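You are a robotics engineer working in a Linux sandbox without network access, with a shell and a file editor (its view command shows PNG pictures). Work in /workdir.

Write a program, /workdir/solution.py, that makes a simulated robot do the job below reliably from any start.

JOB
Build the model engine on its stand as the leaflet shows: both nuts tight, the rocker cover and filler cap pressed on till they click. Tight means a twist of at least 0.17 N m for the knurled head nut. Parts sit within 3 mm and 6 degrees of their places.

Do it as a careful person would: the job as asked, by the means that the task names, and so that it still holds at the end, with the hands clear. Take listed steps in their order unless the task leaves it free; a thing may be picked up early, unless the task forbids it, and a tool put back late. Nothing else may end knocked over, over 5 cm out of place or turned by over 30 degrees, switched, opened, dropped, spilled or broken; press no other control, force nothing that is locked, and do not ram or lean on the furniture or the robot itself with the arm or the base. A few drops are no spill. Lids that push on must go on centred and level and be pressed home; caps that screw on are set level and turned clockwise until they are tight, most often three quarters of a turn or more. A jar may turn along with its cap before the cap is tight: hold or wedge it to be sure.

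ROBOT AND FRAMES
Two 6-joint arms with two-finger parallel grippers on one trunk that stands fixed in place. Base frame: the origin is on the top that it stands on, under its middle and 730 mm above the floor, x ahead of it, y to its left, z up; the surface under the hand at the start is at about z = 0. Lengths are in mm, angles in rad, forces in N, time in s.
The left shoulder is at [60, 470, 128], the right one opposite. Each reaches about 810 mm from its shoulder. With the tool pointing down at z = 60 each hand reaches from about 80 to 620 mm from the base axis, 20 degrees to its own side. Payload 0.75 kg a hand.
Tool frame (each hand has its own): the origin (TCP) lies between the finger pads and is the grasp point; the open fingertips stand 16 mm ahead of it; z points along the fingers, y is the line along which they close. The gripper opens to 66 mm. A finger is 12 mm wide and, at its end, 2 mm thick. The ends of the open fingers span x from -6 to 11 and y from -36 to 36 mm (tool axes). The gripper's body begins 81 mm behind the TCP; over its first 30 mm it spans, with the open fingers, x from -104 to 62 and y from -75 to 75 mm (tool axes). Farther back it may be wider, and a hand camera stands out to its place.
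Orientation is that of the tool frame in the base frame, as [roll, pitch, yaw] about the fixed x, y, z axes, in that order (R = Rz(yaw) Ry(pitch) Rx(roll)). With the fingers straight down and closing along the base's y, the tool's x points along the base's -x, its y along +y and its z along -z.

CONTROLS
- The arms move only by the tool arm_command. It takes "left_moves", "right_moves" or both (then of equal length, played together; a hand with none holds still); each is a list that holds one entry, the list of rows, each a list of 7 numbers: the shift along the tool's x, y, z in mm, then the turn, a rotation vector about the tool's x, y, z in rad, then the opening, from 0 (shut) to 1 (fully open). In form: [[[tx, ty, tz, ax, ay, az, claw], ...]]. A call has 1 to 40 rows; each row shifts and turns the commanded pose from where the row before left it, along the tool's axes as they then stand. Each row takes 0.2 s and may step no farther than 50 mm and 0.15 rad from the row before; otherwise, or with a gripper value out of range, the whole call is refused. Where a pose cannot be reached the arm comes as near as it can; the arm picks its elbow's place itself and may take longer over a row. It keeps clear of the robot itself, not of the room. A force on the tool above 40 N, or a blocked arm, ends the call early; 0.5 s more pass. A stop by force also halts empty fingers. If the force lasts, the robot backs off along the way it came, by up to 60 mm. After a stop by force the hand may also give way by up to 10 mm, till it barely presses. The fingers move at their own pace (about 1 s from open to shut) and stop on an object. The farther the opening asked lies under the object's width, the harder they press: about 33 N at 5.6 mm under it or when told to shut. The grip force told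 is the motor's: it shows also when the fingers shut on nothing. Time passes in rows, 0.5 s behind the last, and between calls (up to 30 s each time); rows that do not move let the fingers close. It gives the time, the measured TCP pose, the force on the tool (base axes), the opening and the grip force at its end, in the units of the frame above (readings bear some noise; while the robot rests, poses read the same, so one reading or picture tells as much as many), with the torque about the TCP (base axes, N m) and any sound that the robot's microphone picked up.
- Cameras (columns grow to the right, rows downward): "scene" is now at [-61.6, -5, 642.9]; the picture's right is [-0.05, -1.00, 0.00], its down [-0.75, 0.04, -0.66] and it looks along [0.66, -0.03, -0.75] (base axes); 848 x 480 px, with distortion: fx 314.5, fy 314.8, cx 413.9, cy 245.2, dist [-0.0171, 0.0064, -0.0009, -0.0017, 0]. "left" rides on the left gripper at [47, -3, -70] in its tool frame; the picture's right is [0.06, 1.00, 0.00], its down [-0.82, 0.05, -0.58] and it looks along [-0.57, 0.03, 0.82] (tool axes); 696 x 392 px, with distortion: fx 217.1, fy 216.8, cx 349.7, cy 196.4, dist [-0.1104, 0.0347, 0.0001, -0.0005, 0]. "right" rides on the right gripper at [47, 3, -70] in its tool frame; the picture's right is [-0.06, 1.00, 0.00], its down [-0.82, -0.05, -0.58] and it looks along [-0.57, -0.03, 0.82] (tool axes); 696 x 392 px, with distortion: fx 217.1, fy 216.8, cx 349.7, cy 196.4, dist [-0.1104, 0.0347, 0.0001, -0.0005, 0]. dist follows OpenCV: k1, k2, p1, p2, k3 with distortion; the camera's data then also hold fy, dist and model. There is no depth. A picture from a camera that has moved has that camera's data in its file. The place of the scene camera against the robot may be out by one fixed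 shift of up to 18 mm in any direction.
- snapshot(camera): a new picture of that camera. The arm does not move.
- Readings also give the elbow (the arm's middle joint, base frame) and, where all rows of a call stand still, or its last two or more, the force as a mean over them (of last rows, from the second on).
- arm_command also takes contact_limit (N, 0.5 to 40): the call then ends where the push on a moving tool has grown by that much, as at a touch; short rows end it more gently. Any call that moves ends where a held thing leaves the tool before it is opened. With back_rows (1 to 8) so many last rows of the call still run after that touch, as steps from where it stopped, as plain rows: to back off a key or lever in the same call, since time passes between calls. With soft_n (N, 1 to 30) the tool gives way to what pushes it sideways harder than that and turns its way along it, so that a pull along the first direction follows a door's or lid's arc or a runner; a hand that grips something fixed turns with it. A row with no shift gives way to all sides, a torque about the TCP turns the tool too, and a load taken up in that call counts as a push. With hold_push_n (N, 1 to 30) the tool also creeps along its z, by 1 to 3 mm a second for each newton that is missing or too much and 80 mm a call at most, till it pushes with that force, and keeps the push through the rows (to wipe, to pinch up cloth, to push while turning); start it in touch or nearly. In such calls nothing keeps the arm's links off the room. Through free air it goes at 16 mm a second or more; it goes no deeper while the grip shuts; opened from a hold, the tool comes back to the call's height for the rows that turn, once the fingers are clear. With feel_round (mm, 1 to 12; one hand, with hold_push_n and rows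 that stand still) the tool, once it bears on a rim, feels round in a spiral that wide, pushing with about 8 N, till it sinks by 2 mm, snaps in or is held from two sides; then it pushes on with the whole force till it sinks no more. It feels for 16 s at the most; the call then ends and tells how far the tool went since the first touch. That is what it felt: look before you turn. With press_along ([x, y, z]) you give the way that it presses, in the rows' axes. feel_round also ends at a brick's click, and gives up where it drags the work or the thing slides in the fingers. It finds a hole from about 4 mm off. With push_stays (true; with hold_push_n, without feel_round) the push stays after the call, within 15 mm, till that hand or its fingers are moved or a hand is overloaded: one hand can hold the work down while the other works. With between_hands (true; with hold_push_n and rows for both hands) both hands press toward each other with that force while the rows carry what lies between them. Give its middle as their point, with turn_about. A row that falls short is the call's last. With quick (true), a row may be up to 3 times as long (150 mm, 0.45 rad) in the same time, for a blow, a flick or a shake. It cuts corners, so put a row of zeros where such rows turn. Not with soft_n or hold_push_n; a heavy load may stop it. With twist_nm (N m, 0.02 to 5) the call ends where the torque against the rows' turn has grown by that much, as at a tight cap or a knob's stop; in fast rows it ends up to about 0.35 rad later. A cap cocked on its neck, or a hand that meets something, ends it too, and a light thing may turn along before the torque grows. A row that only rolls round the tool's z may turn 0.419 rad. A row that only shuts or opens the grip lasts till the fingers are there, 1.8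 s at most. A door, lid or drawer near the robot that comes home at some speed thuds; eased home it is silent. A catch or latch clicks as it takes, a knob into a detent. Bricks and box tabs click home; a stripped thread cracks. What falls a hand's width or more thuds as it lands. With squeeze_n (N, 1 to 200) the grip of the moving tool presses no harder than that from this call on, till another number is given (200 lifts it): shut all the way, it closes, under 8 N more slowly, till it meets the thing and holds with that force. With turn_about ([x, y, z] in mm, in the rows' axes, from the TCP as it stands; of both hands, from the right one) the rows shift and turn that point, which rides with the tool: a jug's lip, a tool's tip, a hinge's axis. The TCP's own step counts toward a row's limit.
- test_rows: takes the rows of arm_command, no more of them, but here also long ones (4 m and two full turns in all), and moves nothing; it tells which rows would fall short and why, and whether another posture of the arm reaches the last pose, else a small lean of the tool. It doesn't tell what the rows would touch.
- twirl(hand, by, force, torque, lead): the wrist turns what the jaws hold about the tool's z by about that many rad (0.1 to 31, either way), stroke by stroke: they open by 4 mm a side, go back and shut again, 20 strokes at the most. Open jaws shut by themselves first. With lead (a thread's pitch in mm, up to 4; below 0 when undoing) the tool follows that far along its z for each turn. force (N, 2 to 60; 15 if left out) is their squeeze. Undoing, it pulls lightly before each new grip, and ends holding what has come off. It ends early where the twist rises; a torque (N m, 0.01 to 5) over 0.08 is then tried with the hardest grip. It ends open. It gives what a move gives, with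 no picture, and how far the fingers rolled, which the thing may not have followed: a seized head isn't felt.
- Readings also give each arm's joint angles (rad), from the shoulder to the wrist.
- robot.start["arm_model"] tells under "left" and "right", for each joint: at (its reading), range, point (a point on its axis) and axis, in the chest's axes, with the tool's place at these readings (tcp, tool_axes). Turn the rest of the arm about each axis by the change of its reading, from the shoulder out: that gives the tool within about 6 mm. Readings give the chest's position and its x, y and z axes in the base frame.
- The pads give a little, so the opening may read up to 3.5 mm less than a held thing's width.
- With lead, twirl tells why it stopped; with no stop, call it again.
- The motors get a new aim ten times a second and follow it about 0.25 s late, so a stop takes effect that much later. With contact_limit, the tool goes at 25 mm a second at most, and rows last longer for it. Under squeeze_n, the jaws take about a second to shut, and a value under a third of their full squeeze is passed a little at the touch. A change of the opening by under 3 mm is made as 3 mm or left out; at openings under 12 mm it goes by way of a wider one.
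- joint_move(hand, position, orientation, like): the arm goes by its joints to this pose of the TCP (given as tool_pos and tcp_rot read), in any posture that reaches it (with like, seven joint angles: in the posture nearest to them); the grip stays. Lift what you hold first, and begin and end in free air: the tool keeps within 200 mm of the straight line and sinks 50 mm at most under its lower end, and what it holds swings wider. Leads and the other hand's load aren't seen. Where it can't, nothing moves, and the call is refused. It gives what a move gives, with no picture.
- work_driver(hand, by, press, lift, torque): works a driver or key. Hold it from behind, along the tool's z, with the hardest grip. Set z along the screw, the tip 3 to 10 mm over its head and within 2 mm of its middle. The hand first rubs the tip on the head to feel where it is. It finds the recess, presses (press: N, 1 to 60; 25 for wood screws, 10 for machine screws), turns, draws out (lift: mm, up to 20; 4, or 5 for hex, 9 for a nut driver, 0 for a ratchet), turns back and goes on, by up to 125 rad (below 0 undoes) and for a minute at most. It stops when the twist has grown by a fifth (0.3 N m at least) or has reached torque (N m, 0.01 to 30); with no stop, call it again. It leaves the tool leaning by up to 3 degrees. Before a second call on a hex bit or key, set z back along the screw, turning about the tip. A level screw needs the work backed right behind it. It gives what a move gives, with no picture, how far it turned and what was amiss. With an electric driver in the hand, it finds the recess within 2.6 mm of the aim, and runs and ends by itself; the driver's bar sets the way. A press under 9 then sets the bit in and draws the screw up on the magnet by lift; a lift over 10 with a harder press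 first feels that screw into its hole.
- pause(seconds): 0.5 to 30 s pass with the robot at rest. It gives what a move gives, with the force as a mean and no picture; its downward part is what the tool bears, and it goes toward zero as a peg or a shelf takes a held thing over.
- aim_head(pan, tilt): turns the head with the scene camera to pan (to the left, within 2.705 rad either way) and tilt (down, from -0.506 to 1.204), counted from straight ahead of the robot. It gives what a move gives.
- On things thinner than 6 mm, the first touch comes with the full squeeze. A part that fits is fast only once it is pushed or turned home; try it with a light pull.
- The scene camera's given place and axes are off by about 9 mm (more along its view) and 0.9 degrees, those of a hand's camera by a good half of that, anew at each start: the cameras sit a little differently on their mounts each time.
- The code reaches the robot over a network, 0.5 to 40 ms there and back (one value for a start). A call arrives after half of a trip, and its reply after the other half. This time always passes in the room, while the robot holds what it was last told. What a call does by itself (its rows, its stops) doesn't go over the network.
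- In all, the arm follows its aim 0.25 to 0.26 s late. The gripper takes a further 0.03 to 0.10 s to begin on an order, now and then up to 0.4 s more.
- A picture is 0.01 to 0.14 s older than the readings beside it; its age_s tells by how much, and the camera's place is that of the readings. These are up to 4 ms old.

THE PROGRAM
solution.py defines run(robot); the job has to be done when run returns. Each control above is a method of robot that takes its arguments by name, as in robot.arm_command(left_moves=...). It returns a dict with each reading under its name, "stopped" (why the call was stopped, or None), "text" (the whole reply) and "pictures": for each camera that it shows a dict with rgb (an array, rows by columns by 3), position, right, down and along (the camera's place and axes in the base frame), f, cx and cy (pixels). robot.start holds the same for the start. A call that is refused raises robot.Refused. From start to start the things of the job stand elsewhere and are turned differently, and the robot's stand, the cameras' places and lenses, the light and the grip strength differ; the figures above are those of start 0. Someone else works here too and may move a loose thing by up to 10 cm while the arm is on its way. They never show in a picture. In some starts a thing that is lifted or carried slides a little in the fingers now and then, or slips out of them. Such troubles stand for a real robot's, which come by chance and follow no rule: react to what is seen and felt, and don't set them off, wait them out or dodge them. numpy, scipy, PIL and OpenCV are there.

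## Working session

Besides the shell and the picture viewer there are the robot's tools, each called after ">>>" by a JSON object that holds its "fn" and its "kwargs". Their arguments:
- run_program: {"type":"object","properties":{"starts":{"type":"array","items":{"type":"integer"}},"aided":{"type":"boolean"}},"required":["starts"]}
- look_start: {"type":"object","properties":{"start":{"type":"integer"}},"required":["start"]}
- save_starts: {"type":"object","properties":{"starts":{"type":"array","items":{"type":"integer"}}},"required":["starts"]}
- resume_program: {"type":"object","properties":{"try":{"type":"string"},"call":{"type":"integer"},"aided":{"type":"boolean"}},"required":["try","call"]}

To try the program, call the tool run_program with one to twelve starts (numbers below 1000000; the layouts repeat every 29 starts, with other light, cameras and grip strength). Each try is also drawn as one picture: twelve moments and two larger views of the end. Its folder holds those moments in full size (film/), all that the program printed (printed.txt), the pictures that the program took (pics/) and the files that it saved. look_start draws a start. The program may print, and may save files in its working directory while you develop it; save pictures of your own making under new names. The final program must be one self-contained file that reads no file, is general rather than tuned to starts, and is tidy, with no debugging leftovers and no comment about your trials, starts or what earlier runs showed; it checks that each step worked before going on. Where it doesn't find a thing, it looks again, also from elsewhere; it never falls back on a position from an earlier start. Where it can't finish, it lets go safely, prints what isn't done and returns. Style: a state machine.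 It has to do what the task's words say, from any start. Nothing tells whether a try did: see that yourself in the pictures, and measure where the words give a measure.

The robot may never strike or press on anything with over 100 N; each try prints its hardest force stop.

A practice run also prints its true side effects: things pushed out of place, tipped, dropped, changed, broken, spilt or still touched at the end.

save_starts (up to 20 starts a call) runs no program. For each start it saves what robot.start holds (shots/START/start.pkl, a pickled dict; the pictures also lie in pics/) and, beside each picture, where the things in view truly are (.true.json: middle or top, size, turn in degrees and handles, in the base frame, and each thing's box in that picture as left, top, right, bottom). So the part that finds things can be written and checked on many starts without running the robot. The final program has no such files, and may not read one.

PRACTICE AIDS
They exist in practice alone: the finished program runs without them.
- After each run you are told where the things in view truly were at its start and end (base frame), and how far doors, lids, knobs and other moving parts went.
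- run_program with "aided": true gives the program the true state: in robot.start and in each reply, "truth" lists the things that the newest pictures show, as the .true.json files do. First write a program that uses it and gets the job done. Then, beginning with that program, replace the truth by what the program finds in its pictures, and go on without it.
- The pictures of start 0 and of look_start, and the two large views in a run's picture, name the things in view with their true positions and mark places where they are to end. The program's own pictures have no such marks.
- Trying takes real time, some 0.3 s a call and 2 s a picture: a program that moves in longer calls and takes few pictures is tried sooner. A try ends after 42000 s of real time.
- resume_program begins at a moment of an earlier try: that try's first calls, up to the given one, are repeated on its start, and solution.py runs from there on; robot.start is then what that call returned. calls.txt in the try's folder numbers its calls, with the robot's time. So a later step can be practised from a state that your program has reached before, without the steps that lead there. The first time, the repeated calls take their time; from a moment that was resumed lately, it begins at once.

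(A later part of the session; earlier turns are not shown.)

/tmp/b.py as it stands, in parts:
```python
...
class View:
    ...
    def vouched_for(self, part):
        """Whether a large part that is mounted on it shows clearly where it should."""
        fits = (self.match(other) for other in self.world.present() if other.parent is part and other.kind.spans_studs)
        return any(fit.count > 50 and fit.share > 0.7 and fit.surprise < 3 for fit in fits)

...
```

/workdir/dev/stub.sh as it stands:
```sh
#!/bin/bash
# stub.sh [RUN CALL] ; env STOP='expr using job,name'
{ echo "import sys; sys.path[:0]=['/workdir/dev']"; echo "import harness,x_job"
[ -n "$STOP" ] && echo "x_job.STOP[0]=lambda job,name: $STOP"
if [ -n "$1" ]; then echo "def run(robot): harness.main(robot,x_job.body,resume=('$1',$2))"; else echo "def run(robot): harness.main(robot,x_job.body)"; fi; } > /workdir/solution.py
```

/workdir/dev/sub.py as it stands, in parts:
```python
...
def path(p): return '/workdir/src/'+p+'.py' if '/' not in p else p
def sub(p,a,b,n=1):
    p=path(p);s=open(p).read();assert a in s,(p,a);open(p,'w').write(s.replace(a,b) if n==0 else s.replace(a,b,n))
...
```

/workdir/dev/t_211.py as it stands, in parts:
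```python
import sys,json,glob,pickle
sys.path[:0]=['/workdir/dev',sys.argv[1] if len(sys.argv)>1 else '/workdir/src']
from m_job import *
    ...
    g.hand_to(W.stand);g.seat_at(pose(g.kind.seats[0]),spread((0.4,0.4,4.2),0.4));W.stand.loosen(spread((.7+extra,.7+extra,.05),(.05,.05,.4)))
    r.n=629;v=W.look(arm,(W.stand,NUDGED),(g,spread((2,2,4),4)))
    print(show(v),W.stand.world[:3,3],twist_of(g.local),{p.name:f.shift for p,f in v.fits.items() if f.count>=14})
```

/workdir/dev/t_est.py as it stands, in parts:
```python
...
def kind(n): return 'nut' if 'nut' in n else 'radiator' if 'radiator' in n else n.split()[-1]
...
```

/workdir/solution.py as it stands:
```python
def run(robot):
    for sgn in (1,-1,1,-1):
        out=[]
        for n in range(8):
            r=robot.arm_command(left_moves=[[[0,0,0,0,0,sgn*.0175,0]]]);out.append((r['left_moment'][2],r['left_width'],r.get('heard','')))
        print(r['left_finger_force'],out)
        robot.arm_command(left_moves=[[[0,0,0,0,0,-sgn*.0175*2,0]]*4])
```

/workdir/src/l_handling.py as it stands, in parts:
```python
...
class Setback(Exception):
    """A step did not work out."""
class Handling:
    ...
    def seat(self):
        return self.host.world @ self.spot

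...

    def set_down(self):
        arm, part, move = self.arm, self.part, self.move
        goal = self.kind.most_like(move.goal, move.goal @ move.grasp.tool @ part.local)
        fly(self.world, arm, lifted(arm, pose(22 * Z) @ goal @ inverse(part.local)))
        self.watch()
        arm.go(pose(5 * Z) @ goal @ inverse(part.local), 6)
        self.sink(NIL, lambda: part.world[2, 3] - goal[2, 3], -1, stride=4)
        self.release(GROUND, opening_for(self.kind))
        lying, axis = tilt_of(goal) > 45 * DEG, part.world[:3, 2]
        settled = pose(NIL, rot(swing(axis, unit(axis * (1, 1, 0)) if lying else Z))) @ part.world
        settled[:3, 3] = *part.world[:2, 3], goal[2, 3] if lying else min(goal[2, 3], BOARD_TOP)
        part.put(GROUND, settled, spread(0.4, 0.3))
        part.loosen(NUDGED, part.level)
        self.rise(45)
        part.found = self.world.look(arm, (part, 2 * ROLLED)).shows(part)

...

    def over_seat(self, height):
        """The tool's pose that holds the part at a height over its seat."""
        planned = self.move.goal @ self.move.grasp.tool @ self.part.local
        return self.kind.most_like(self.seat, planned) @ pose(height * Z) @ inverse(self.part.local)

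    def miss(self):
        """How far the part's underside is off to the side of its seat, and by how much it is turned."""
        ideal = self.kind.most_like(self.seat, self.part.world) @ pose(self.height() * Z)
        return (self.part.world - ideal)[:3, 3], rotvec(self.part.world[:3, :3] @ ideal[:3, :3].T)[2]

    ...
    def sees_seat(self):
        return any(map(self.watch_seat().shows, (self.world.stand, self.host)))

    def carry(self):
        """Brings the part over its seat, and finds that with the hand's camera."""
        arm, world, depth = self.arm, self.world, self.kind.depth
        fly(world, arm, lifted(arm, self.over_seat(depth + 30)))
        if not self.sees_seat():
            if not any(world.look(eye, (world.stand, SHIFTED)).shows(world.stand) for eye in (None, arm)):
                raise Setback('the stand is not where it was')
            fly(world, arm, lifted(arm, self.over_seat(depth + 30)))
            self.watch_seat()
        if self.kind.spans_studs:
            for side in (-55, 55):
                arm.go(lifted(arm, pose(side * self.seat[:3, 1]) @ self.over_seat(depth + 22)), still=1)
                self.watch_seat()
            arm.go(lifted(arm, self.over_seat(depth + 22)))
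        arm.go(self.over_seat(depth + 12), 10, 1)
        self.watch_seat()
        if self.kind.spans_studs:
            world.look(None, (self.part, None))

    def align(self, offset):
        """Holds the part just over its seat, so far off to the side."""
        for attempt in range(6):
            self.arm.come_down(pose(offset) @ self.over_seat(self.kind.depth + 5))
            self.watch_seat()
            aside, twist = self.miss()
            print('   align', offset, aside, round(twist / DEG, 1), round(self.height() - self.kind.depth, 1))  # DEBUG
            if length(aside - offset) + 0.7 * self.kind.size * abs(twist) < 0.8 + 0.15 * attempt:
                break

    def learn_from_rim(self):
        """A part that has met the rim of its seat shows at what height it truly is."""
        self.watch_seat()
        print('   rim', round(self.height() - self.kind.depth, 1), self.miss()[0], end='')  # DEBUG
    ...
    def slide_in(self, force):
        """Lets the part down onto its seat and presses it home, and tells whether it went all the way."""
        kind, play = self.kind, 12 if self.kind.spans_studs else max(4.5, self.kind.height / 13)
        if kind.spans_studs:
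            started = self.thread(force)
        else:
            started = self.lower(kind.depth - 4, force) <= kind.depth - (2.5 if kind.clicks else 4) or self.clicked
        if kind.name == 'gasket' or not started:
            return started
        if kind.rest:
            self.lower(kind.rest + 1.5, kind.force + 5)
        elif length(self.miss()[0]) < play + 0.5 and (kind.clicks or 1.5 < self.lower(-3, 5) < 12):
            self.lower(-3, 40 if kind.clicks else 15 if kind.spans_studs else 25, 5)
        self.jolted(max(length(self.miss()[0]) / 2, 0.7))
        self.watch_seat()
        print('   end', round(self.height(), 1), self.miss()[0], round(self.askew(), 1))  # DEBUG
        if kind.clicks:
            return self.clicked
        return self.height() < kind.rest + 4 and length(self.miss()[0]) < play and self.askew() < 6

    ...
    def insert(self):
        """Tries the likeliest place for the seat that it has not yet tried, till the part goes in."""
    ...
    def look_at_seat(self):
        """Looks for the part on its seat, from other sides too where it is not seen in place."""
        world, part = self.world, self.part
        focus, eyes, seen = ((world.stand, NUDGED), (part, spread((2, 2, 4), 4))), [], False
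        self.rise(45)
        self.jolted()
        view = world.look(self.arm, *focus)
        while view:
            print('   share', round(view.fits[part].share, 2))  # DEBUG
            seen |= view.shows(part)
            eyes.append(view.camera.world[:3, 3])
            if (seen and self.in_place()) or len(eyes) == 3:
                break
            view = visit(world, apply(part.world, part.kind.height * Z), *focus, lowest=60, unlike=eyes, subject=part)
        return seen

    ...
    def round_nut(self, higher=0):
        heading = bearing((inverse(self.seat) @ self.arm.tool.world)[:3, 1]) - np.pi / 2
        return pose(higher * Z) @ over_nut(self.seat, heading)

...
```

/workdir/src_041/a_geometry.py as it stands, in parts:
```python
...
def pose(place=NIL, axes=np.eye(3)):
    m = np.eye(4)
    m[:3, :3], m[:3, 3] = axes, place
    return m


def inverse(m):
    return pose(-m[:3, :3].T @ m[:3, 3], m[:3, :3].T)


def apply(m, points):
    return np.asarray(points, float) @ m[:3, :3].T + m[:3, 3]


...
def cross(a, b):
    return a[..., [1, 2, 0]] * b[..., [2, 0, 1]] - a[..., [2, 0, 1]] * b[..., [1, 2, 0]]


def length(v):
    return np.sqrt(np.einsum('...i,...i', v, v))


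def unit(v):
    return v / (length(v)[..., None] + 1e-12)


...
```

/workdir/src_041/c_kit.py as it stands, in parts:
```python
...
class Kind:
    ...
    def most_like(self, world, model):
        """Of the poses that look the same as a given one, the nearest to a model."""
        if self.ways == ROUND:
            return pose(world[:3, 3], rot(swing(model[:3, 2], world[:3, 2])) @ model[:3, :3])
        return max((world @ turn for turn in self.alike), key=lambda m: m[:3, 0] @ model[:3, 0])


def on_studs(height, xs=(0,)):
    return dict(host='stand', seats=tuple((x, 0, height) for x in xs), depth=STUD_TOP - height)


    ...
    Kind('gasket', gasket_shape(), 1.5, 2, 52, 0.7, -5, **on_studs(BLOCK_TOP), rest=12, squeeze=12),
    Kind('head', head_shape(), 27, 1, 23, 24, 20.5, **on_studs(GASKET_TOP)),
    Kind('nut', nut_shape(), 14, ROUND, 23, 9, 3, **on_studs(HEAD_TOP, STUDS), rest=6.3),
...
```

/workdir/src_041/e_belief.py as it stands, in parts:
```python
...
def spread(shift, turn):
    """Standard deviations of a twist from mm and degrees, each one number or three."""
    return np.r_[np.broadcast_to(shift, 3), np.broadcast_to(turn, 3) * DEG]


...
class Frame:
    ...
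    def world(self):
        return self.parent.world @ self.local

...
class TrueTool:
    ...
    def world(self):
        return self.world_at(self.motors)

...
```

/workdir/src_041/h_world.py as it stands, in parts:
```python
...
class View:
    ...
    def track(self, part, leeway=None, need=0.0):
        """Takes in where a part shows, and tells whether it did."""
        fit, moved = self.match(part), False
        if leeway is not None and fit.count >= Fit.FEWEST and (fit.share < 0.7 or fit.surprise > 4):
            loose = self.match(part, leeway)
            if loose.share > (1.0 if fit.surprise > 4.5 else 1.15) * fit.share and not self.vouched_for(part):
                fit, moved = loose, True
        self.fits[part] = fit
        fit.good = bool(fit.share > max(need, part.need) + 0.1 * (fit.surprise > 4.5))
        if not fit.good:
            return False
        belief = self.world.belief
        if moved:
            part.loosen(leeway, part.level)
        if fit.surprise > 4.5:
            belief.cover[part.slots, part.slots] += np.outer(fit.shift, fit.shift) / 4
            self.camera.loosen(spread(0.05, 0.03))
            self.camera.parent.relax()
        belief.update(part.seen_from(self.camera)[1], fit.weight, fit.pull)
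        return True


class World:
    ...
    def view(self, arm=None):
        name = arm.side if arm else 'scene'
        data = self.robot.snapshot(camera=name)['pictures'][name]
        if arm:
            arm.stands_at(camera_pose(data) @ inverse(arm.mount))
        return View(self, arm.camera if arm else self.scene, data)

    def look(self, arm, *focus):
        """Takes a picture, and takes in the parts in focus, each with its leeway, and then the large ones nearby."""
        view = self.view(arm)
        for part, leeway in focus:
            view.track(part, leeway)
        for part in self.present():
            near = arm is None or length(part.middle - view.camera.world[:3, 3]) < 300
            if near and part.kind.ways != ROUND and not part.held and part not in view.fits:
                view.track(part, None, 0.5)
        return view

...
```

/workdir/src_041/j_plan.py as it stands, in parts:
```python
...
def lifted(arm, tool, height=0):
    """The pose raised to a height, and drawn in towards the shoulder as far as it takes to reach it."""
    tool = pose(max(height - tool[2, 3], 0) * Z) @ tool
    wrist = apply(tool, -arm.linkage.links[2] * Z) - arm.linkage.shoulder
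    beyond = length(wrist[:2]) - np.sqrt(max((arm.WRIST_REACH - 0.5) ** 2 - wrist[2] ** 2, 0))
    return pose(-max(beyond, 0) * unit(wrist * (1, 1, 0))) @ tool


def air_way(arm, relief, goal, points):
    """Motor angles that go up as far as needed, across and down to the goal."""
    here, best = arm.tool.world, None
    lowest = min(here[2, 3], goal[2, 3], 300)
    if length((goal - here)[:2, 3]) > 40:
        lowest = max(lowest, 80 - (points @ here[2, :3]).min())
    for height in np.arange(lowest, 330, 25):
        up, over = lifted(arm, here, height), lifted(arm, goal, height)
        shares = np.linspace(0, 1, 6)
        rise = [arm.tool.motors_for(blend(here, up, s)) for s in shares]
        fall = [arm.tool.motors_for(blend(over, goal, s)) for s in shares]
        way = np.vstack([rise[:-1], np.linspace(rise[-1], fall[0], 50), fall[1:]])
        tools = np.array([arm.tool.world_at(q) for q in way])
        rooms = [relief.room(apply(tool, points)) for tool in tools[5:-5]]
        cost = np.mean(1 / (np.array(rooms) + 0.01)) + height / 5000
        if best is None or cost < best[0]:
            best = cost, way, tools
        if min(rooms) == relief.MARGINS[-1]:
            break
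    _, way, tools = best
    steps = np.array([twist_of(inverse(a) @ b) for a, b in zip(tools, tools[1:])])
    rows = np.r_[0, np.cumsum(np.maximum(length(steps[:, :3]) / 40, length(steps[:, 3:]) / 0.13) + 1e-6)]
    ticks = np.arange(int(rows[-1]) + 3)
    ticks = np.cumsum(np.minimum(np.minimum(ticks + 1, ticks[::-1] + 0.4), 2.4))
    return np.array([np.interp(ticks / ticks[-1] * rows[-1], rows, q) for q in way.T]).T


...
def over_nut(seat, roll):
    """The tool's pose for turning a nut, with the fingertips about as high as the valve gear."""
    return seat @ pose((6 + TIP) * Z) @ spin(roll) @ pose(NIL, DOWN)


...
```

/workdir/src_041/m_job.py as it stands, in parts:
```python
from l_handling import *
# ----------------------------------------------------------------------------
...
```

```bash
cd /workdir && cat dev/sub.py; cp -r src src_043 && cat > /tmp/e.py <<'E'
import sys;sys.path.insert(0,'/workdir/dev');from sub import *
sub('c_kit',"23, 24, 20.5, **on_studs(GASKET_TOP)),","23, 24, 20.5, **on_studs(GASKET_TOP), squeeze=22),")
sub('j_plan','''def air_way(''','''def leaned(arm, tool, point):
    """The pose leant outward about a point of the tool, as far as it takes to reach it with a little to spare."""
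    pivot, wrist = apply(tool, [point, -arm.linkage.links[2] * Z])
    beyond = max(length(wrist - arm.linkage.shoulder) - arm.WRIST_REACH + 4, 0)
    lever = cross(wrist - pivot, unit(wrist - arm.linkage.shoulder))
    return pose(pivot, rot(-beyond * lever / (lever @ lever))) @ pose(-pivot) @ tool


def air_way(''')
sub('l_handling','''    def over_seat(self, height):
        """The tool's pose that holds the part at a height over its seat."""
        planned = self.move.goal @ self.move.grasp.tool @ self.part.local
        return self.kind.most_like(self.seat, planned) @ pose(height * Z) @ inverse(self.part.local)
''','''    def over_seat(self, height):
        planned = self.move.goal @ self.move.grasp.tool @ self.part.local
        return self.holding_at(self.kind.most_like(self.seat, planned) @ pose(height * Z))
''')
sub('l_handling','''    def set_down(self):
''','''    def holding_at(self, place):
        """The tool's pose that holds the part at a place, as it now sits in the fingers."""
        return leaned(self.arm, place @ inverse(self.part.local), self.part.local[:3, 3])

    def set_down(self):
''')
sub('l_handling',"lifted(arm, pose(22 * Z) @ goal @ inverse(part.local)))","self.holding_at(pose(22 * Z) @ goal))")
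sub('l_handling',"arm.go(pose(5 * Z) @ goal @ inverse(part.local), 6)","arm.go(self.holding_at(pose(5 * Z) @ goal), 6)")
sub('l_handling','''        fly(world, arm, lifted(arm, self.over_seat(depth + 30)))
        if not self.sees_seat():''','''        fly(world, arm, self.over_seat(depth + 30))
        if not self.sees_seat():''')
sub('l_handling',"            fly(world, arm, lifted(arm, self.over_seat(depth + 30)))","            fly(world, arm, self.over_seat(depth + 30))")
sub('l_handling',"            arm.go(lifted(arm, self.over_seat(depth + 22)))","            arm.go(self.over_seat(depth + 22))")
sub('l_handling','''            if length(aside - offset) + 0.7 * self.kind.size * abs(twist) < 0.8 + 0.15 * attempt:
                break
''','''            if length(aside - offset) + 0.7 * self.kind.size * abs(twist) < 0.8 + 0.15 * attempt:
                return
        if length(aside - offset) > 4:
            self.arm.aim_known = False
            raise Setback(f'the {self.kind.name} could not be held over its seat')
''')
sub('l_handling','''        if kind.name == 'gasket' or not started:
            return started
''','''        if kind.name == 'gasket' or not started:
            return started and length(self.miss()[0]) < 6
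''')
sub('l_handling',"        return pose(higher * Z) @ over_nut(self.seat, heading)","        return leaned(self.arm, pose(higher * Z) @ over_nut(self.seat, heading), TIP * Z)")
sub('l_handling','''        focus, eyes, seen = ((world.stand, NUDGED), (part, spread((2, 2, 4), 4))), [], False
''','''        sought = (part, spread((2, 2, 4), 4)) if self.kind.ways == ROUND else (part, spread((10, 5, 4), 4), 0.56)
        focus, eyes, seen = ((world.stand, NUDGED), sought), [], False
''')
sub('h_world','''        for part, leeway in focus:
            view.track(part, leeway)
''','''        for sought in focus:
            view.track(*sought)
''')
sub('h_world',"(1.0 if fit.surprise > 4.5 else 1.15)","(0.93 if fit.surprise > 4.5 else 1.15)")
E
python3 /tmp/e.py; sed -i 's/(g,spread((2,2,4),4))/(g,spread((10,5,4),4),.56)/' dev/t_211.py; OMP_NUM_THREADS=1 python3 dev/t_211.py 2>&1 | tail -18 | cut -c1-400
```

```text
import re
def path(p): return '/workdir/src/'+p+'.py' if '/' not in p else p
def sub(p,a,b,n=1):
    p=path(p);s=open(p).read();assert a in s,(p,a);open(p,'w').write(s.replace(a,b) if n==0 else s.replace(a,b,n))
def redef(p,name,new,nth=0):
    """replace a def/class (by name) with new text ('' deletes)"""
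    p=path(p);L=open(p).read().split('\n');i=[i for i,l in enumerate(L) if re.match(rf'\s*(def|class) {name}\b',l)][nth];ind=len(L[i])-len(L[i].lstrip());j=i+1
    while j<len(L) and (not L[j].strip() or len(L[j])-len(L[j].lstrip())>ind): j+=1
    if new:
        while not L[j-1].strip(): j-=1
    L[i:j]=new.strip('\n').split('\n') if new else [];open(p,'w').write('\n'.join(L).rstrip('\n')+'\n')
591 gasket:179,0.76,0.9 | stand [362.  -47.8   8.9] rel [ -0.3  -2.8 116.5] [1.2 1.3 0.8]
592 gasket:179,0.78,0.1 | stand [362.  -47.8   8.9] rel [ -0.3  -2.8 116.5] [1.2 1.3 0.8]
595 gasket:182,0.71,2.0 | stand [362.  -47.8   8.9] rel [  0.3  -1.3 131.5] [1.3 1.4 0.8]
597 gasket:182,0.67,0.7 | stand [362.  -47.8   8.9] rel [ -8.9  -4.6 151.9] [1.4 1.4 0.8]
602 gasket:182,0.69,0.3 | stand [362.  -47.8   8.9] rel [ -9.6  -5.3 148.5] [1.4 1.4 0.8]
604 gasket:184,0.72,1.5 block:81,0.65,0.7 | stand [362.  -47.8   8.9] rel [  0.3 -56.4 139.8] [0.6 0.5 0.5]
606 gasket:184,0.69,0.6 stand:19,0.54,0.6 block:29,0.91,2.2 | stand [362.  -47.8   8.9] rel [-32.7  28.6 141.6] [0.5 0.5 0.6]
609 gasket:184,0.75,0.4 | stand [362.  -47.8   8.9] rel [  0.2  -3.4 132.5] [1.4 1.4 0.8]
612 gasket:184,0.75,2.6 | stand [362.  -47.8   8.9] rel [ -3.9   1.3 122.3] [1.3 1.3 0.8]
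614 gasket:184,0.79,1.2 | stand [362.  -47.8   8.9] rel [ -3.5   1.3 122.5] [1.3 1.3 0.8]
616 gasket:184,0.78,1.5 | stand [362.  -47.8   8.9] rel [ -4.1  -1.2 122.3] [1.3 1.3 0.8]
618 gasket:182,0.77,0.7 | stand [362.  -47.8   8.9] rel [-10.6  -1.7 122.4] [1.3 1.3 0.8]
620 gasket:179,0.83,2.5 | stand [362.  -47.8   8.9] rel [-15.1  -7.7 108.6] [1.3 1.3 0.8]
622 gasket:179,0.84,1.6 | stand [362.  -47.8   8.9] rel [-11.9  -4.6 109. ] [1.3 1.3 0.8]
623 gasket:179,0.85,0.5 | stand [362.  -47.8   8.9] rel [-11.9  -4.6 109.1] [1.3 1.3 0.8]
626 gasket:174,0.75,1.3 stand:34,0.48,2.2 block:31,0.74,2.5 | stand [362.5 -56.2   9. ] rel [-22.2  -5.3  91.7] [0.8 0.4 0.6]
stand:155,0.30,2.5! gasket:69,0.69,1.0 [362.5 -56.1   9. ] [-9.2 -1.1 86.1 -0.  -0.  -3.1] {'stand': array([-8.8, -0.6,  0.1,  0. ,  0. , -0. ]), 'gasket': array([ 9.5,  1.2,  0.1,  0. , -0. ,  0. ])}
stand:154,0.30,1.7! gasket:209,0.67,4.2 diator:37,0.49,2.7! block:69,0.74,2.1 [361.6 -48.3   9. ] [-19.7 -15.5  87.5   0.   -0.    3. ] {'stand': array([-8.8, -0.6,  0.1,  0. ,  0. , -0. ]), 'gasket': array([26.7, 16. ,  1.5, -0. , -0. , -0.2]), 'radiator': array([  0.7, -10. ,  -0.2,  -0. ,   0. ,   0. ]), 'block': array([-3.1,  7. , -0.3,  0. , -0. ,  0. ])}
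```

```bash
cd /workdir && cat > /tmp/e.py <<'E'
import sys;sys.path.insert(0,'/workdir/dev');from sub import *
sub('h_world','''            if loose.share > (0.93 if fit.surprise > 4.5 else 1.15) * fit.share and not self.vouched_for(part):
                fit, moved = loose, True
''','''            better = loose.share > (0.93 if fit.surprise > 4.5 else 1.15) * fit.share
            telling = loose.count >= max(0.5 * fit.count, min(40, fit.outline.facing / 4))
            if better and telling and not self.vouched_for(part):
                fit, moved = loose, True
''')
E
python3 /tmp/e.py;  OMP_NUM_THREADS=1 python3 dev/t_211.py 2>&1 | tail -3 | cut -c1-200; OMP_NUM_THREADS=1 python3 dev/t_plan.py 26; python3 dev/build.py final /tmp/b.py; dev/stub.sh; cat solution.py
```

```text
626 gasket:174,0.75,1.3 stand:33,0.32,0.3! block:29,0.89,1.3 | stand [362.  -47.8   8.9] rel [-13.7  -5.7  92. ] [0.4 0.5 0.7]
stand:162,0.35,0.6! gasket:220,0.67,4.3 diator:24,0.94,0.5 block:64,0.78,1.4 [361.9 -47.9   8.9] [-18.1 -15.1  87.3   0.   -0.    3. ] {'stand': array([-0.5, -0.1,  0.6,  0. ,  0. ,  0. ]), 'gasket': 
stand:162,0.34,0.5! gasket:220,0.67,3.8 block:69,0.74,2.3 [362.  -47.9   8.9] [-19.6 -14.5  87.6   0.   -0.    3. ] {'stand': array([-0.5, -0.1,  0.7,  0. ,  0. ,  0. ]), 'gasket': array([18.2, 15.2, 
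26
lines 2838 unused [] long []
import sys; sys.path[:0]=['/workdir/dev']
import harness,x_job
def run(robot): harness.main(robot,x_job.body)
```

>>> {"fn": "run_program", "kwargs": {"starts": [202,206,210,211,231,235,239,240,260,263,266,245], "aided": true}}

```text
start 202: the program ran to its end; ended at 1027 s after 851 calls; force stops 0; side effects: none; picture: runs/050_start202/film.png
truly, at the start (base frame, mm): engine display stand middle [266.0, -49.0, 70.0], turned 56.0 degrees; model engine block middle [462.0, 157.0, 30.0], turned -89.0 degrees; model piston middle [281.0, 311.0, 21.0], turned -34.0 degrees; model piston middle [379.0, 349.0, 12.0], turned 155.0 degrees; model piston middle [229.0, 343.0, 10.0], turned -171.0 degrees; model piston middle [267.0, 137.0, 21.0], turned 104.0 degrees; model head gasket middle [377.0, 155.0, 19.0], turned -89.0 degrees; model cylinder head middle [456.0, -260.0, 28.0], turned -89.0 degrees; model air cleaner middle [487.0, -399.0, 18.0], turned 178.0 degrees; model exhaust stack middle [300.0, -286.0, 39.0], turned 177.0 degrees; model radiator core middle [434.0, 274.0, 54.0], turned -89.0 degrees; model oil filter middle [234.0, 182.0, 26.0], turned 9.0 degrees; knurled head nut middle [301.0, -406.0, 16.0], turned 41.0 degrees; knurled head nut middle [351.0, -361.0, 16.0], turned -129.0 degrees; model rocker cover middle [354.0, -238.0, 21.0], turned -89.0 degrees; model filler cap middle [394.0, -429.0, 16.0], turned -24.0 degrees
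truly, at the end (base frame, mm): engine display stand middle [270.0, -52.0, 70.0], turned 53.0 degrees; model engine block middle [275.0, -45.0, 74.0], turned 53.0 degrees; model piston middle [282.0, -35.0, 76.0], turned -70.0 degrees; model piston middle [267.0, -55.0, 75.0], turned 89.0 degrees; model piston middle [253.0, -75.0, 83.0], turned 35.0 degrees; model piston middle [297.0, -15.0, 82.0], turned 72.0 degrees; model head gasket middle [275.0, -46.0, 96.0], turned -126.0 degrees; model cylinder head middle [272.0, -44.0, 116.0], turned 53.0 degrees; model air cleaner middle [240.0, -19.0, 134.0], turned -75.0 degrees; model exhaust stack middle [322.0, -46.0, 143.0], turned -159.0 degrees; model radiator core middle [217.0, -123.0, 70.0], turned 53.0 degrees; model oil filter middle [277.0, -112.0, 42.0], turned 80.0 degrees; knurled head nut middle [241.0, -91.0, 124.0], turned 101.0 degrees; knurled head nut middle [308.0, -1.0, 124.0], turned -82.0 degrees; model rocker cover middle [275.0, -46.0, 129.0], turned -127.0 degrees; model filler cap middle [275.0, -46.0, 141.0], turned 30.0 degrees
LEFT []

start 206: the program ran to its end; ended at 1073 s after 882 calls; force stops 0; side effects: none; picture: runs/050_start206/film.png
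truly, at the start (base frame, mm): engine display stand middle [369.0, 9.0, 70.0], turned -172.0 degrees; model engine block middle [469.0, 160.0, 30.0], turned -90.0 degrees; model piston middle [245.0, 139.0, 21.0], turned 84.0 degrees; model piston middle [267.0, 264.0, 21.0], turned 144.0 degrees; model piston middle [508.0, 283.0, 21.0], turned -93.0 degrees; model piston middle [424.0, 352.0, 12.0], turned 82.0 degrees; model head gasket middle [384.0, 160.0, 19.0], turned -90.0 degrees; model cylinder head middle [454.0, -257.0, 28.0], turned -90.0 degrees; model air cleaner middle [272.0, -395.0, 18.0], turned -105.0 degrees; model exhaust stack middle [257.0, -315.0, 39.0], turned 117.0 degrees; model radiator core middle [444.0, 278.0, 54.0], turned -90.0 degrees; model oil filter middle [379.0, 352.0, 17.0], turned 121.0 degrees; knurled head nut middle [433.0, -418.0, 16.0], turned 9.0 degrees; knurled head nut middle [374.0, -168.0, 16.0], turned -173.0 degrees; model rocker cover middle [201.0, -320.0, 21.0], turned 103.0 degrees; model filler cap middle [211.0, -40.0, 16.0], turned -85.0 degrees
truly, at the end (base frame, mm): engine display stand middle [350.0, -43.0, 70.0], turned 168.0 degrees; model engine block middle [342.0, -41.0, 74.0], turned 167.0 degrees; model piston middle [305.0, -33.0, 82.0], turned 136.0 degrees; model piston middle [330.0, -38.0, 75.0], turned 162.0 degrees; model piston middle [378.0, -49.0, 82.0], turned -93.0 degrees; model piston middle [354.0, -43.0, 75.0], turned 51.0 degrees; model head gasket middle [341.0, -41.0, 96.0], turned -12.0 degrees; model cylinder head middle [342.0, -44.0, 116.0], turned 168.0 degrees; model air cleaner middle [333.0, -83.0, 134.0], turned -43.0 degrees; model exhaust stack middle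 [323.0, 3.0, 143.0], turned 149.0 degrees; model radiator core middle [437.0, -62.0, 70.0], turned -12.0 degrees; model oil filter middle [401.0, -11.0, 42.0], turned 67.0 degrees; knurled head nut middle [287.0, -29.0, 124.0], turned 48.0 degrees; knurled head nut middle [396.0, -53.0, 124.0], turned 169.0 degrees; model rocker cover middle [342.0, -40.0, 129.0], turned 168.0 degrees; model filler cap middle [342.0, -40.0, 141.0], turned 160.0 degrees
LEFT []

start 210: the program ran to its end; ended at 1020 s after 868 calls; force stops 0; side effects: none; picture: runs/050_start210/film.png
truly, at the start (base frame, mm): engine display stand middle [376.0, -32.0, 70.0], turned -179.0 degrees; model engine block middle [471.0, 182.0, 30.0], turned 83.0 degrees; model piston middle [269.0, 78.0, 21.0], turned -140.0 degrees; model piston middle [229.0, 267.0, 21.0], turned 64.0 degrees; model piston middle [272.0, 287.0, 21.0], turned 75.0 degrees; model piston middle [510.0, 310.0, 21.0], turned 89.0 degrees; model head gasket middle [392.0, 165.0, 19.0], turned -90.0 degrees; model cylinder head middle [461.0, -252.0, 28.0], turned -90.0 degrees; model air cleaner middle [333.0, -349.0, 18.0], turned 170.0 degrees; model exhaust stack middle [269.0, -127.0, 39.0], turned 104.0 degrees; model radiator core middle [452.0, 283.0, 54.0], turned -90.0 degrees; model oil filter middle [176.0, 103.0, 10.0], turned -90.0 degrees; knurled head nut middle [299.0, -288.0, 16.0], turned -50.0 degrees; knurled head nut middle [304.0, -403.0, 16.0], turned -83.0 degrees; model rocker cover middle [360.0, -227.0, 21.0], turned -90.0 degrees; model filler cap middle [231.0, -71.0, 16.0], turned 108.0 degrees
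truly, at the end (base frame, mm): engine display stand middle [358.0, -48.0, 70.0], turned 163.0 degrees; model engine block middle [350.0, -45.0, 74.0], turned -17.0 degrees; model piston middle [338.0, -41.0, 75.0], turned 180.0 degrees; model piston middle [315.0, -33.0, 82.0], turned 63.0 degrees; model piston middle [362.0, -48.0, 76.0], turned 44.0 degrees; model piston middle [386.0, -56.0, 82.0], turned 73.0 degrees; model head gasket middle [350.0, -46.0, 96.0], turned -17.0 degrees; model cylinder head middle [349.0, -49.0, 116.0], turned 163.0 degrees; model air cleaner middle [337.0, -88.0, 134.0], turned -132.0 degrees; model exhaust stack middle [334.0, -1.0, 143.0], turned 116.0 degrees; model radiator core middle [443.0, -74.0, 70.0], turned -17.0 degrees; model oil filter middle [412.0, -21.0, 42.0], turned -63.0 degrees; knurled head nut middle [404.0, -62.0, 124.0], turned -42.0 degrees; knurled head nut middle [297.0, -29.0, 124.0], turned -33.0 degrees; model rocker cover middle [350.0, -46.0, 129.0], turned 162.0 degrees; model filler cap middle [350.0, -46.0, 141.0], turned 151.0 degrees
LEFT []

start 211: the program ran to its end; ended at 1098 s after 1008 calls; force stops 0; side effects: none; picture: runs/050_start211/film.png
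truly, at the start (base frame, mm): engine display stand middle [362.0, -39.0, 70.0], turned -90.0 degrees; model engine block middle [467.0, 125.0, 30.0], turned 85.0 degrees; model piston middle [403.0, 349.0, 12.0], turned 107.0 degrees; model piston middle [203.0, 161.0, 21.0], turned 36.0 degrees; model piston middle [465.0, 324.0, 21.0], turned 96.0 degrees; model piston middle [219.0, 260.0, 21.0], turned -129.0 degrees; model head gasket middle [392.0, 165.0, 19.0], turned -90.0 degrees; model cylinder head middle [461.0, -252.0, 28.0], turned -90.0 degrees; model air cleaner middle [236.0, -68.0, 18.0], turned 119.0 degrees; model exhaust stack middle [248.0, -338.0, 39.0], turned -129.0 degrees; model radiator core middle [452.0, 283.0, 54.0], turned -90.0 degrees; model oil filter middle [549.0, 289.0, 10.0], turned 103.0 degrees; knurled head nut middle [407.0, -351.0, 16.0], turned 11.0 degrees; knurled head nut middle [347.0, -220.0, 16.0], turned -17.0 degrees; model rocker cover middle [286.0, -394.0, 21.0], turned 2.0 degrees; model filler cap middle [455.0, -360.0, 16.0], turned 136.0 degrees
truly, at the end (base frame, mm): engine display stand middle [364.0, -40.0, 70.0], turned -89.0 degrees; model engine block middle [364.0, -48.0, 74.0], turned 91.0 degrees; model head gasket middle [363.0, -48.0, 96.0], turned -89.0 degrees; model cylinder head middle [367.0, -48.0, 116.0], turned -89.0 degrees; model air cleaner middle [408.0, -47.0, 134.0], turned 90.0 degrees; model exhaust stack middle [326.0, -77.0, 143.0], turned -115.0 degrees; model radiator core middle [362.0, 49.0, 70.0], turned -89.0 degrees; model oil filter middle [321.0, 3.0, 42.0], turned -61.0 degrees; knurled head nut middle [365.0, -104.0, 124.0], turned -19.0 degrees; knurled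 head nut middle [363.0, 8.0, 124.0], turned 6.0 degrees; model rocker cover middle [363.0, -48.0, 129.0], turned 91.0 degrees; model filler cap middle [363.0, -48.0, 141.0], turned -162.0 degrees; silicone tub middle [647.0, 443.0, 50.0], turned -76.0 degrees; yellow resin bottle middle [677.0, -477.0, 63.0], turned -98.0 degrees; teal resin bottle middle [647.0, -572.0, 63.0], turned -118.0 degrees; engine project board middle [362.0, -47.0, 12.0], turned -90.0 degrees
LEFT []

start 231: the program ran to its end; ended at 1520 s after 1361 calls; force stops 0; side effects: none; picture: runs/050_start231/film.png
truly, at the start (base frame, mm): engine display stand middle [266.0, -49.0, 70.0], turned 56.0 degrees; model engine block middle [462.0, 157.0, 30.0], turned -89.0 degrees; model piston middle [281.0, 311.0, 21.0], turned -34.0 degrees; model piston middle [379.0, 349.0, 12.0], turned 155.0 degrees; model piston middle [229.0, 343.0, 10.0], turned -171.0 degrees; model piston middle [267.0, 137.0, 21.0], turned 104.0 degrees; model head gasket middle [377.0, 155.0, 19.0], turned -89.0 degrees; model cylinder head middle [456.0, -260.0, 28.0], turned -89.0 degrees; model air cleaner middle [487.0, -399.0, 18.0], turned 178.0 degrees; model exhaust stack middle [300.0, -286.0, 39.0], turned 177.0 degrees; model radiator core middle [434.0, 274.0, 54.0], turned -89.0 degrees; model oil filter middle [234.0, 182.0, 26.0], turned 9.0 degrees; knurled head nut middle [301.0, -406.0, 16.0], turned 41.0 degrees; knurled head nut middle [351.0, -361.0, 16.0], turned -129.0 degrees; model rocker cover middle [354.0, -238.0, 21.0], turned -89.0 degrees; model filler cap middle [394.0, -429.0, 16.0], turned -24.0 degrees
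truly, at the end (base frame, mm): engine display stand middle [265.0, -54.0, 70.0], turned 54.0 degrees; model engine block middle [270.0, -48.0, 74.0], turned 53.0 degrees; model piston middle [278.0, -38.0, 76.0], turned 68.0 degrees; model piston middle [263.0, -58.0, 77.0], turned 89.0 degrees; model piston middle [248.0, -78.0, 83.0], turned 36.0 degrees; model piston middle [293.0, -18.0, 82.0], turned 77.0 degrees; model head gasket middle [270.0, -48.0, 96.0], turned -127.0 degrees; model cylinder head middle [267.0, -46.0, 116.0], turned 54.0 degrees; model air cleaner middle [235.0, -23.0, 134.0], turned -68.0 degrees; model exhaust stack middle [318.0, -48.0, 143.0], turned -146.0 degrees; model radiator core middle [213.0, -126.0, 70.0], turned 54.0 degrees; model oil filter middle [273.0, -114.0, 42.0], turned 75.0 degrees; knurled head nut middle [237.0, -93.0, 124.0], turned 84.0 degrees; knurled head nut middle [303.0, -2.0, 124.0], turned -83.0 degrees; model rocker cover middle [270.0, -48.0, 129.0], turned -126.0 degrees; model filler cap middle [270.0, -48.0, 141.0], turned 31.0 degrees
LEFT [] stopped in row 6 (left hand): the held thing left the tool; the commanded pose is now the measured one

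start 235: the program ran to its end; ended at 1059 s after 825 calls; force stops 0; side effects: none; picture: runs/050_start235/film.png
truly, at the start (base frame, mm): engine display stand middle [369.0, 9.0, 70.0], turned -172.0 degrees; model engine block middle [469.0, 160.0, 30.0], turned -90.0 degrees; model piston middle [245.0, 139.0, 21.0], turned 84.0 degrees; model piston middle [267.0, 264.0, 21.0], turned 144.0 degrees; model piston middle [509.0, 283.0, 21.0], turned -93.0 degrees; model piston middle [424.0, 352.0, 12.0], turned 82.0 degrees; model head gasket middle [384.0, 160.0, 19.0], turned -90.0 degrees; model cylinder head middle [454.0, -257.0, 28.0], turned -90.0 degrees; model air cleaner middle [271.0, -395.0, 18.0], turned -105.0 degrees; model exhaust stack middle [257.0, -315.0, 39.0], turned 117.0 degrees; model radiator core middle [444.0, 278.0, 54.0], turned -90.0 degrees; model oil filter middle [379.0, 352.0, 17.0], turned 121.0 degrees; knurled head nut middle [432.0, -418.0, 16.0], turned 9.0 degrees; knurled head nut middle [374.0, -169.0, 16.0], turned -173.0 degrees; model rocker cover middle [201.0, -320.0, 21.0], turned 103.0 degrees; model filler cap middle [211.0, -40.0, 16.0], turned -85.0 degrees
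truly, at the end (base frame, mm): engine display stand middle [345.0, -29.0, 70.0], turned 170.0 degrees; model engine block middle [338.0, -28.0, 74.0], turned 170.0 degrees; model piston middle [301.0, -22.0, 82.0], turned -16.0 degrees; model piston middle [325.0, -26.0, 75.0], turned 162.0 degrees; model piston middle [375.0, -34.0, 82.0], turned -99.0 degrees; model piston middle [350.0, -30.0, 75.0], turned 65.0 degrees; model head gasket middle [336.0, -28.0, 96.0], turned 170.0 degrees; model cylinder head middle [336.0, -32.0, 116.0], turned 170.0 degrees; model air cleaner middle [329.0, -71.0, 134.0], turned -40.0 degrees; model exhaust stack middle [316.0, 14.0, 143.0], turned 147.0 degrees; model radiator core middle [432.0, -45.0, 70.0], turned 170.0 degrees; model oil filter middle [395.0, 4.0, 42.0], turned 64.0 degrees; knurled head nut middle [282.0, -18.0, 124.0], turned 7.0 degrees; knurled head nut middle [392.0, -38.0, 124.0], turned -161.0 degrees; model rocker cover middle [336.0, -28.0, 129.0], turned -10.0 degrees; model filler cap middle [336.0, -28.0, 141.0], turned -81.0 degrees
LEFT []

start 239: the program ran to its end; ended at 1148 s after 968 calls; force stops 0; side effects: none; picture: runs/050_start239/film.png
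truly, at the start (base frame, mm): engine display stand middle [376.0, -32.0, 70.0], turned -179.0 degrees; model engine block middle [471.0, 182.0, 30.0], turned 83.0 degrees; model piston middle [269.0, 78.0, 21.0], turned -140.0 degrees; model piston middle [229.0, 267.0, 21.0], turned 64.0 degrees; model piston middle [272.0, 287.0, 21.0], turned 75.0 degrees; model piston middle [510.0, 310.0, 21.0], turned 89.0 degrees; model head gasket middle [392.0, 165.0, 19.0], turned -90.0 degrees; model cylinder head middle [461.0, -252.0, 28.0], turned -90.0 degrees; model air cleaner middle [333.0, -349.0, 18.0], turned 169.0 degrees; model exhaust stack middle [269.0, -127.0, 39.0], turned 104.0 degrees; model radiator core middle [452.0, 283.0, 54.0], turned -90.0 degrees; model oil filter middle [176.0, 103.0, 10.0], turned -90.0 degrees; knurled head nut middle [299.0, -288.0, 16.0], turned -50.0 degrees; knurled head nut middle [304.0, -403.0, 16.0], turned -83.0 degrees; model rocker cover middle [360.0, -227.0, 21.0], turned -90.0 degrees; model filler cap middle [231.0, -71.0, 16.0], turned 108.0 degrees
truly, at the end (base frame, mm): engine display stand middle [360.0, -47.0, 70.0], turned 161.0 degrees; model engine block middle [353.0, -44.0, 74.0], turned -19.0 degrees; model piston middle [365.0, -48.0, 75.0], turned -147.0 degrees; model piston middle [318.0, -32.0, 82.0], turned 90.0 degrees; model piston middle [341.0, -40.0, 76.0], turned 55.0 degrees; model piston middle [388.0, -57.0, 82.0], turned 56.0 degrees; model head gasket middle [352.0, -45.0, 96.0], turned -19.0 degrees; model cylinder head middle [351.0, -48.0, 116.0], turned 160.0 degrees; model air cleaner middle [338.0, -86.0, 134.0], turned -135.0 degrees; model exhaust stack middle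 [339.0, 1.0, 143.0], turned 113.0 degrees; model radiator core middle [444.0, -77.0, 70.0], turned -19.0 degrees; model oil filter middle [416.0, -23.0, 42.0], turned -64.0 degrees; knurled head nut middle [405.0, -63.0, 124.0], turned -37.0 degrees; knurled head nut middle [300.0, -26.0, 124.0], turned -34.0 degrees; model rocker cover middle [353.0, -44.0, 129.0], turned 160.0 degrees; model filler cap middle [353.0, -44.0, 141.0], turned 132.0 degrees
LEFT []

start 240: the program ran to its end; ended at 1080 s after 1047 calls; force stops 0; side effects: none; picture: runs/050_start240/film.png
truly, at the start (base frame, mm): engine display stand middle [362.0, -39.0, 70.0], turned -90.0 degrees; model engine block middle [467.0, 125.0, 30.0], turned 85.0 degrees; model piston middle [403.0, 349.0, 12.0], turned 107.0 degrees; model piston middle [203.0, 161.0, 21.0], turned 36.0 degrees; model piston middle [465.0, 324.0, 21.0], turned 96.0 degrees; model piston middle [219.0, 260.0, 21.0], turned -129.0 degrees; model head gasket middle [392.0, 165.0, 19.0], turned -90.0 degrees; model cylinder head middle [461.0, -252.0, 28.0], turned -90.0 degrees; model air cleaner middle [236.0, -68.0, 18.0], turned 119.0 degrees; model exhaust stack middle [248.0, -338.0, 39.0], turned -129.0 degrees; model radiator core middle [452.0, 283.0, 54.0], turned -90.0 degrees; model oil filter middle [549.0, 289.0, 10.0], turned 103.0 degrees; knurled head nut middle [407.0, -351.0, 16.0], turned 11.0 degrees; knurled head nut middle [347.0, -220.0, 16.0], turned -17.0 degrees; model rocker cover middle [286.0, -394.0, 21.0], turned 2.0 degrees; model filler cap middle [455.0, -360.0, 16.0], turned 136.0 degrees
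truly, at the end (base frame, mm): engine display stand middle [363.0, -40.0, 70.0], turned -91.0 degrees; model engine block middle [363.0, -49.0, 74.0], turned 89.0 degrees; model head gasket middle [362.0, -48.0, 96.0], turned -91.0 degrees; model cylinder head middle [366.0, -48.0, 116.0], turned -91.0 degrees; model air cleaner middle [407.0, -48.0, 134.0], turned 89.0 degrees; model exhaust stack middle [324.0, -75.0, 143.0], turned -116.0 degrees; model radiator core middle [364.0, 49.0, 70.0], turned -91.0 degrees; model oil filter middle [322.0, 4.0, 42.0], turned 120.0 degrees; knurled head nut middle [362.0, -104.0, 124.0], turned -21.0 degrees; knurled head nut middle [363.0, 8.0, 124.0], turned -8.0 degrees; model rocker cover middle [362.0, -48.0, 129.0], turned 90.0 degrees; model filler cap middle [362.0, -48.0, 141.0], turned -178.0 degrees; silicone tub middle [647.0, 443.0, 50.0], turned -76.0 degrees; yellow resin bottle middle [677.0, -477.0, 63.0], turned -98.0 degrees; teal resin bottle middle [647.0, -572.0, 63.0], turned -118.0 degrees; engine project board middle [362.0, -47.0, 12.0], turned -90.0 degrees
LEFT []

start 260: the program ran to its end; ended at 1127 s after 891 calls; force stops 0; side effects: none; picture: runs/050_start260/film.png
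truly, at the start (base frame, mm): engine display stand middle [266.0, -49.0, 70.0], turned 56.0 degrees; model engine block middle [462.0, 157.0, 30.0], turned -89.0 degrees; model piston middle [281.0, 311.0, 21.0], turned -34.0 degrees; model piston middle [379.0, 349.0, 12.0], turned 155.0 degrees; model piston middle [229.0, 344.0, 10.0], turned -171.0 degrees; model piston middle [267.0, 137.0, 21.0], turned 104.0 degrees; model head gasket middle [377.0, 155.0, 19.0], turned -89.0 degrees; model cylinder head middle [456.0, -260.0, 28.0], turned -89.0 degrees; model air cleaner middle [488.0, -399.0, 18.0], turned 178.0 degrees; model exhaust stack middle [300.0, -286.0, 39.0], turned 177.0 degrees; model radiator core middle [434.0, 275.0, 54.0], turned -89.0 degrees; model oil filter middle [234.0, 182.0, 26.0], turned 9.0 degrees; knurled head nut middle [301.0, -406.0, 16.0], turned 41.0 degrees; knurled head nut middle [352.0, -361.0, 16.0], turned -129.0 degrees; model rocker cover middle [355.0, -238.0, 21.0], turned -89.0 degrees; model filler cap middle [394.0, -429.0, 16.0], turned -24.0 degrees
truly, at the end (base frame, mm): engine display stand middle [266.0, -51.0, 70.0], turned 55.0 degrees; model engine block middle [270.0, -44.0, 74.0], turned 55.0 degrees; model piston middle [278.0, -33.0, 75.0], turned -82.0 degrees; model piston middle [264.0, -54.0, 75.0], turned 96.0 degrees; model piston middle [249.0, -74.0, 82.0], turned 40.0 degrees; model piston middle [292.0, -13.0, 82.0], turned 70.0 degrees; model head gasket middle [270.0, -45.0, 96.0], turned -124.0 degrees; model cylinder head middle [267.0, -42.0, 116.0], turned 55.0 degrees; model air cleaner middle [235.0, -19.0, 134.0], turned -66.0 degrees; model exhaust stack middle [317.0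, -43.0, 143.0], turned -144.0 degrees; model radiator core middle [215.0, -124.0, 70.0], turned 55.0 degrees; model oil filter middle [275.0, -111.0, 42.0], turned 75.0 degrees; knurled head nut middle [238.0, -90.0, 124.0], turned 81.0 degrees; knurled head nut middle [302.0, 2.0, 124.0], turned -79.0 degrees; model rocker cover middle [270.0, -44.0, 129.0], turned -124.0 degrees; model filler cap middle [270.0, -44.0, 141.0], turned 33.0 degrees
LEFT []

start 263: the program ran to its end; ended at 1224 s after 1368 calls; force stops 0; side effects: none; picture: runs/050_start263/film.png
truly, at the start (base frame, mm): engine display stand middle [261.0, -163.0, 69.0], turned -6.0 degrees; model engine block middle [477.0, 165.0, 30.0], turned -90.0 degrees; model piston middle [207.0, 18.0, 21.0], turned 165.0 degrees; model piston middle [232.0, -45.0, 21.0], turned -72.0 degrees; model piston middle [223.0, 285.0, 21.0], turned -176.0 degrees; model piston middle [271.0, 306.0, 21.0], turned 178.0 degrees; model head gasket middle [392.0, 165.0, 19.0], turned -90.0 degrees; model cylinder head middle [461.0, -252.0, 28.0], turned -90.0 degrees; model air cleaner middle [295.0, -361.0, 18.0], turned 63.0 degrees; model exhaust stack middle [387.0, -274.0, 39.0], turned 19.0 degrees; model radiator core middle [452.0, 283.0, 54.0], turned -90.0 degrees; model oil filter middle [264.0, 108.0, 26.0], turned 72.0 degrees; knurled head nut middle [396.0, -458.0, 7.0], turned -106.0 degrees; knurled head nut middle [336.0, -281.0, 16.0], turned 149.0 degrees; model rocker cover middle [210.0, -301.0, 21.0], turned -17.0 degrees; model filler cap middle [470.0, -378.0, 16.0], turned 121.0 degrees
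truly, at the end (base frame, mm): engine display stand middle [173.0, -116.0, 66.0], turned -33.0 degrees; model engine block middle [179.0, -120.0, 71.0], turned -33.0 degrees; model head gasket middle [178.0, -120.0, 93.0], turned 147.0 degrees; model cylinder head middle [180.0, -117.0, 113.0], turned -33.0 degrees; model air cleaner middle [200.0, -82.0, 132.0], turned 105.0 degrees; model exhaust stack middle [179.0, -167.0, 140.0], turned -1.0 degrees; model radiator core middle [98.0, -67.0, 62.0], turned -33.0 degrees; model oil filter middle [114.0, -127.0, 36.0], turned 100.0 degrees; knurled head nut middle [224.0, -150.0, 124.0], turned -159.0 degrees; knurled head nut middle [130.0, -89.0, 118.0], turned -166.0 degrees; model rocker cover middle [177.0, -120.0, 126.0], turned 147.0 degrees; model filler cap middle [176.0, -120.0, 138.0], turned 121.0 degrees; silicone tub middle [647.0, 443.0, 50.0], turned -76.0 degrees; yellow resin bottle middle [677.0, -477.0, 63.0], turned -98.0 degrees; teal resin bottle middle [647.0, -572.0, 63.0], turned -118.0 degrees; engine project board middle [363.0, -47.0, 11.0], turned -90.0 degrees
LEFT []

start 266: the program ran to its end; ended at 1107 s after 1071 calls; force stops 0; side effects: none; picture: runs/050_start266/film.png
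truly, at the start (base frame, mm): engine display stand middle [259.0, -91.0, 69.0], turned -170.0 degrees; model engine block middle [433.0, -74.0, 30.0], turned 77.0 degrees; model piston middle [517.0, 294.0, 21.0], turned -101.0 degrees; model piston middle [374.0, 61.0, 21.0], turned -173.0 degrees; model piston middle [235.0, 20.0, 21.0], turned -78.0 degrees; model piston middle [243.0, 217.0, 21.0], turned 91.0 degrees; model head gasket middle [392.0, 165.0, 19.0], turned -90.0 degrees; model cylinder head middle [461.0, -252.0, 28.0], turned -90.0 degrees; model air cleaner middle [265.0, -386.0, 18.0], turned -114.0 degrees; model exhaust stack middle [382.0, -416.0, 39.0], turned -176.0 degrees; model radiator core middle [452.0, 283.0, 54.0], turned -90.0 degrees; model oil filter middle [302.0, 279.0, 26.0], turned 116.0 degrees; knurled head nut middle [247.0, 140.0, 16.0], turned -87.0 degrees; knurled head nut middle [517.0, -371.0, 16.0], turned 173.0 degrees; model rocker cover middle [269.0, -221.0, 21.0], turned 137.0 degrees; model filler cap middle [223.0, -332.0, 16.0], turned 22.0 degrees
truly, at the end (base frame, mm): engine display stand middle [254.0, -76.0, 69.0], turned 179.0 degrees; model engine block middle [245.0, -75.0, 73.0], turned -1.0 degrees; model head gasket middle [245.0, -75.0, 95.0], turned 179.0 degrees; model cylinder head middle [245.0, -79.0, 115.0], turned 179.0 degrees; model air cleaner middle [243.0, -119.0, 133.0], turned -33.0 degrees; model exhaust stack middle [217.0, -36.0, 141.0], turned -101.0 degrees; model radiator core middle [342.0, -77.0, 70.0], turned -1.0 degrees; model oil filter middle [299.0, -34.0, 41.0], turned 84.0 degrees; knurled head nut middle [301.0, -76.0, 123.0], turned -95.0 degrees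; knurled head nut middle [189.0, -74.0, 122.0], turned 145.0 degrees; model rocker cover middle [244.0, -75.0, 128.0], turned -1.0 degrees; model filler cap middle [244.0, -75.0, 140.0], turned 50.0 degrees; yellow resin bottle middle [677.0, -477.0, 63.0], turned -98.0 degrees; silicone tub middle [647.0, 443.0, 50.0], turned -76.0 degrees; teal resin bottle middle [647.0, -572.0, 63.0], turned -118.0 degrees; engine project board middle [362.0, -47.0, 12.0], turned -90.0 degrees
LEFT []

start 245: the program ran to its end; ended at 968 s after 1261 calls; force stops 0; side effects: none; picture: runs/050_start245/film.png
truly, at the start (base frame, mm): engine display stand middle [207.0, -33.0, 68.0], turned -168.0 degrees; model engine block middle [472.0, 165.0, 30.0], turned -91.0 degrees; model piston middle [222.0, 209.0, 21.0], turned 7.0 degrees; model piston middle [378.0, 0.0, 21.0], turned 76.0 degrees; model piston middle [238.0, 84.0, 21.0], turned 61.0 degrees; model piston middle [216.0, 271.0, 21.0], turned 18.0 degrees; model head gasket middle [387.0, 167.0, 19.0], turned -91.0 degrees; model cylinder head middle [446.0, -251.0, 28.0], turned -91.0 degrees; model air cleaner middle [499.0, -370.0, 18.0], turned -10.0 degrees; model exhaust stack middle [297.0, -344.0, 39.0], turned -35.0 degrees; model radiator core middle [450.0, 284.0, 54.0], turned -91.0 degrees; model oil filter middle [370.0, 70.0, 26.0], turned 15.0 degrees; knurled head nut middle [426.0, -406.0, 16.0], turned 161.0 degrees; knurled head nut middle [257.0, -389.0, 16.0], turned -164.0 degrees; model rocker cover middle [346.0, -224.0, 21.0], turned -91.0 degrees; model filler cap middle [291.0, -171.0, 16.0], turned 129.0 degrees
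truly, at the end (base frame, mm): engine display stand middle [207.0, -33.0, 68.0], turned -172.0 degrees; model engine block middle [199.0, -35.0, 72.0], turned 8.0 degrees; model piston middle [211.0, -33.0, 74.0], turned 76.0 degrees; model piston middle [162.0, -40.0, 79.0], turned -94.0 degrees; model piston middle [187.0, -37.0, 74.0], turned 84.0 degrees; model piston middle [236.0, -29.0, 82.0], turned 88.0 degrees; model head gasket middle [198.0, -34.0, 94.0], turned 8.0 degrees; model cylinder head middle [199.0, -38.0, 114.0], turned -171.0 degrees; model air cleaner middle [205.0, -78.0, 132.0], turned -1.0 degrees; model exhaust stack middle [165.0, -1.0, 140.0], turned 21.0 degrees; model radiator core middle [295.0, -19.0, 70.0], turned 8.0 degrees; model oil filter middle [245.0, 15.0, 41.0], turned 7.0 degrees; knurled head nut middle [143.0, -42.0, 121.0], turned -142.0 degrees; knurled head nut middle [253.0, -26.0, 123.0], turned -136.0 degrees; model rocker cover middle [199.0, -35.0, 127.0], turned -171.0 degrees; model filler cap middle [198.0, -35.0, 139.0], turned 169.0 degrees
LEFT []
```

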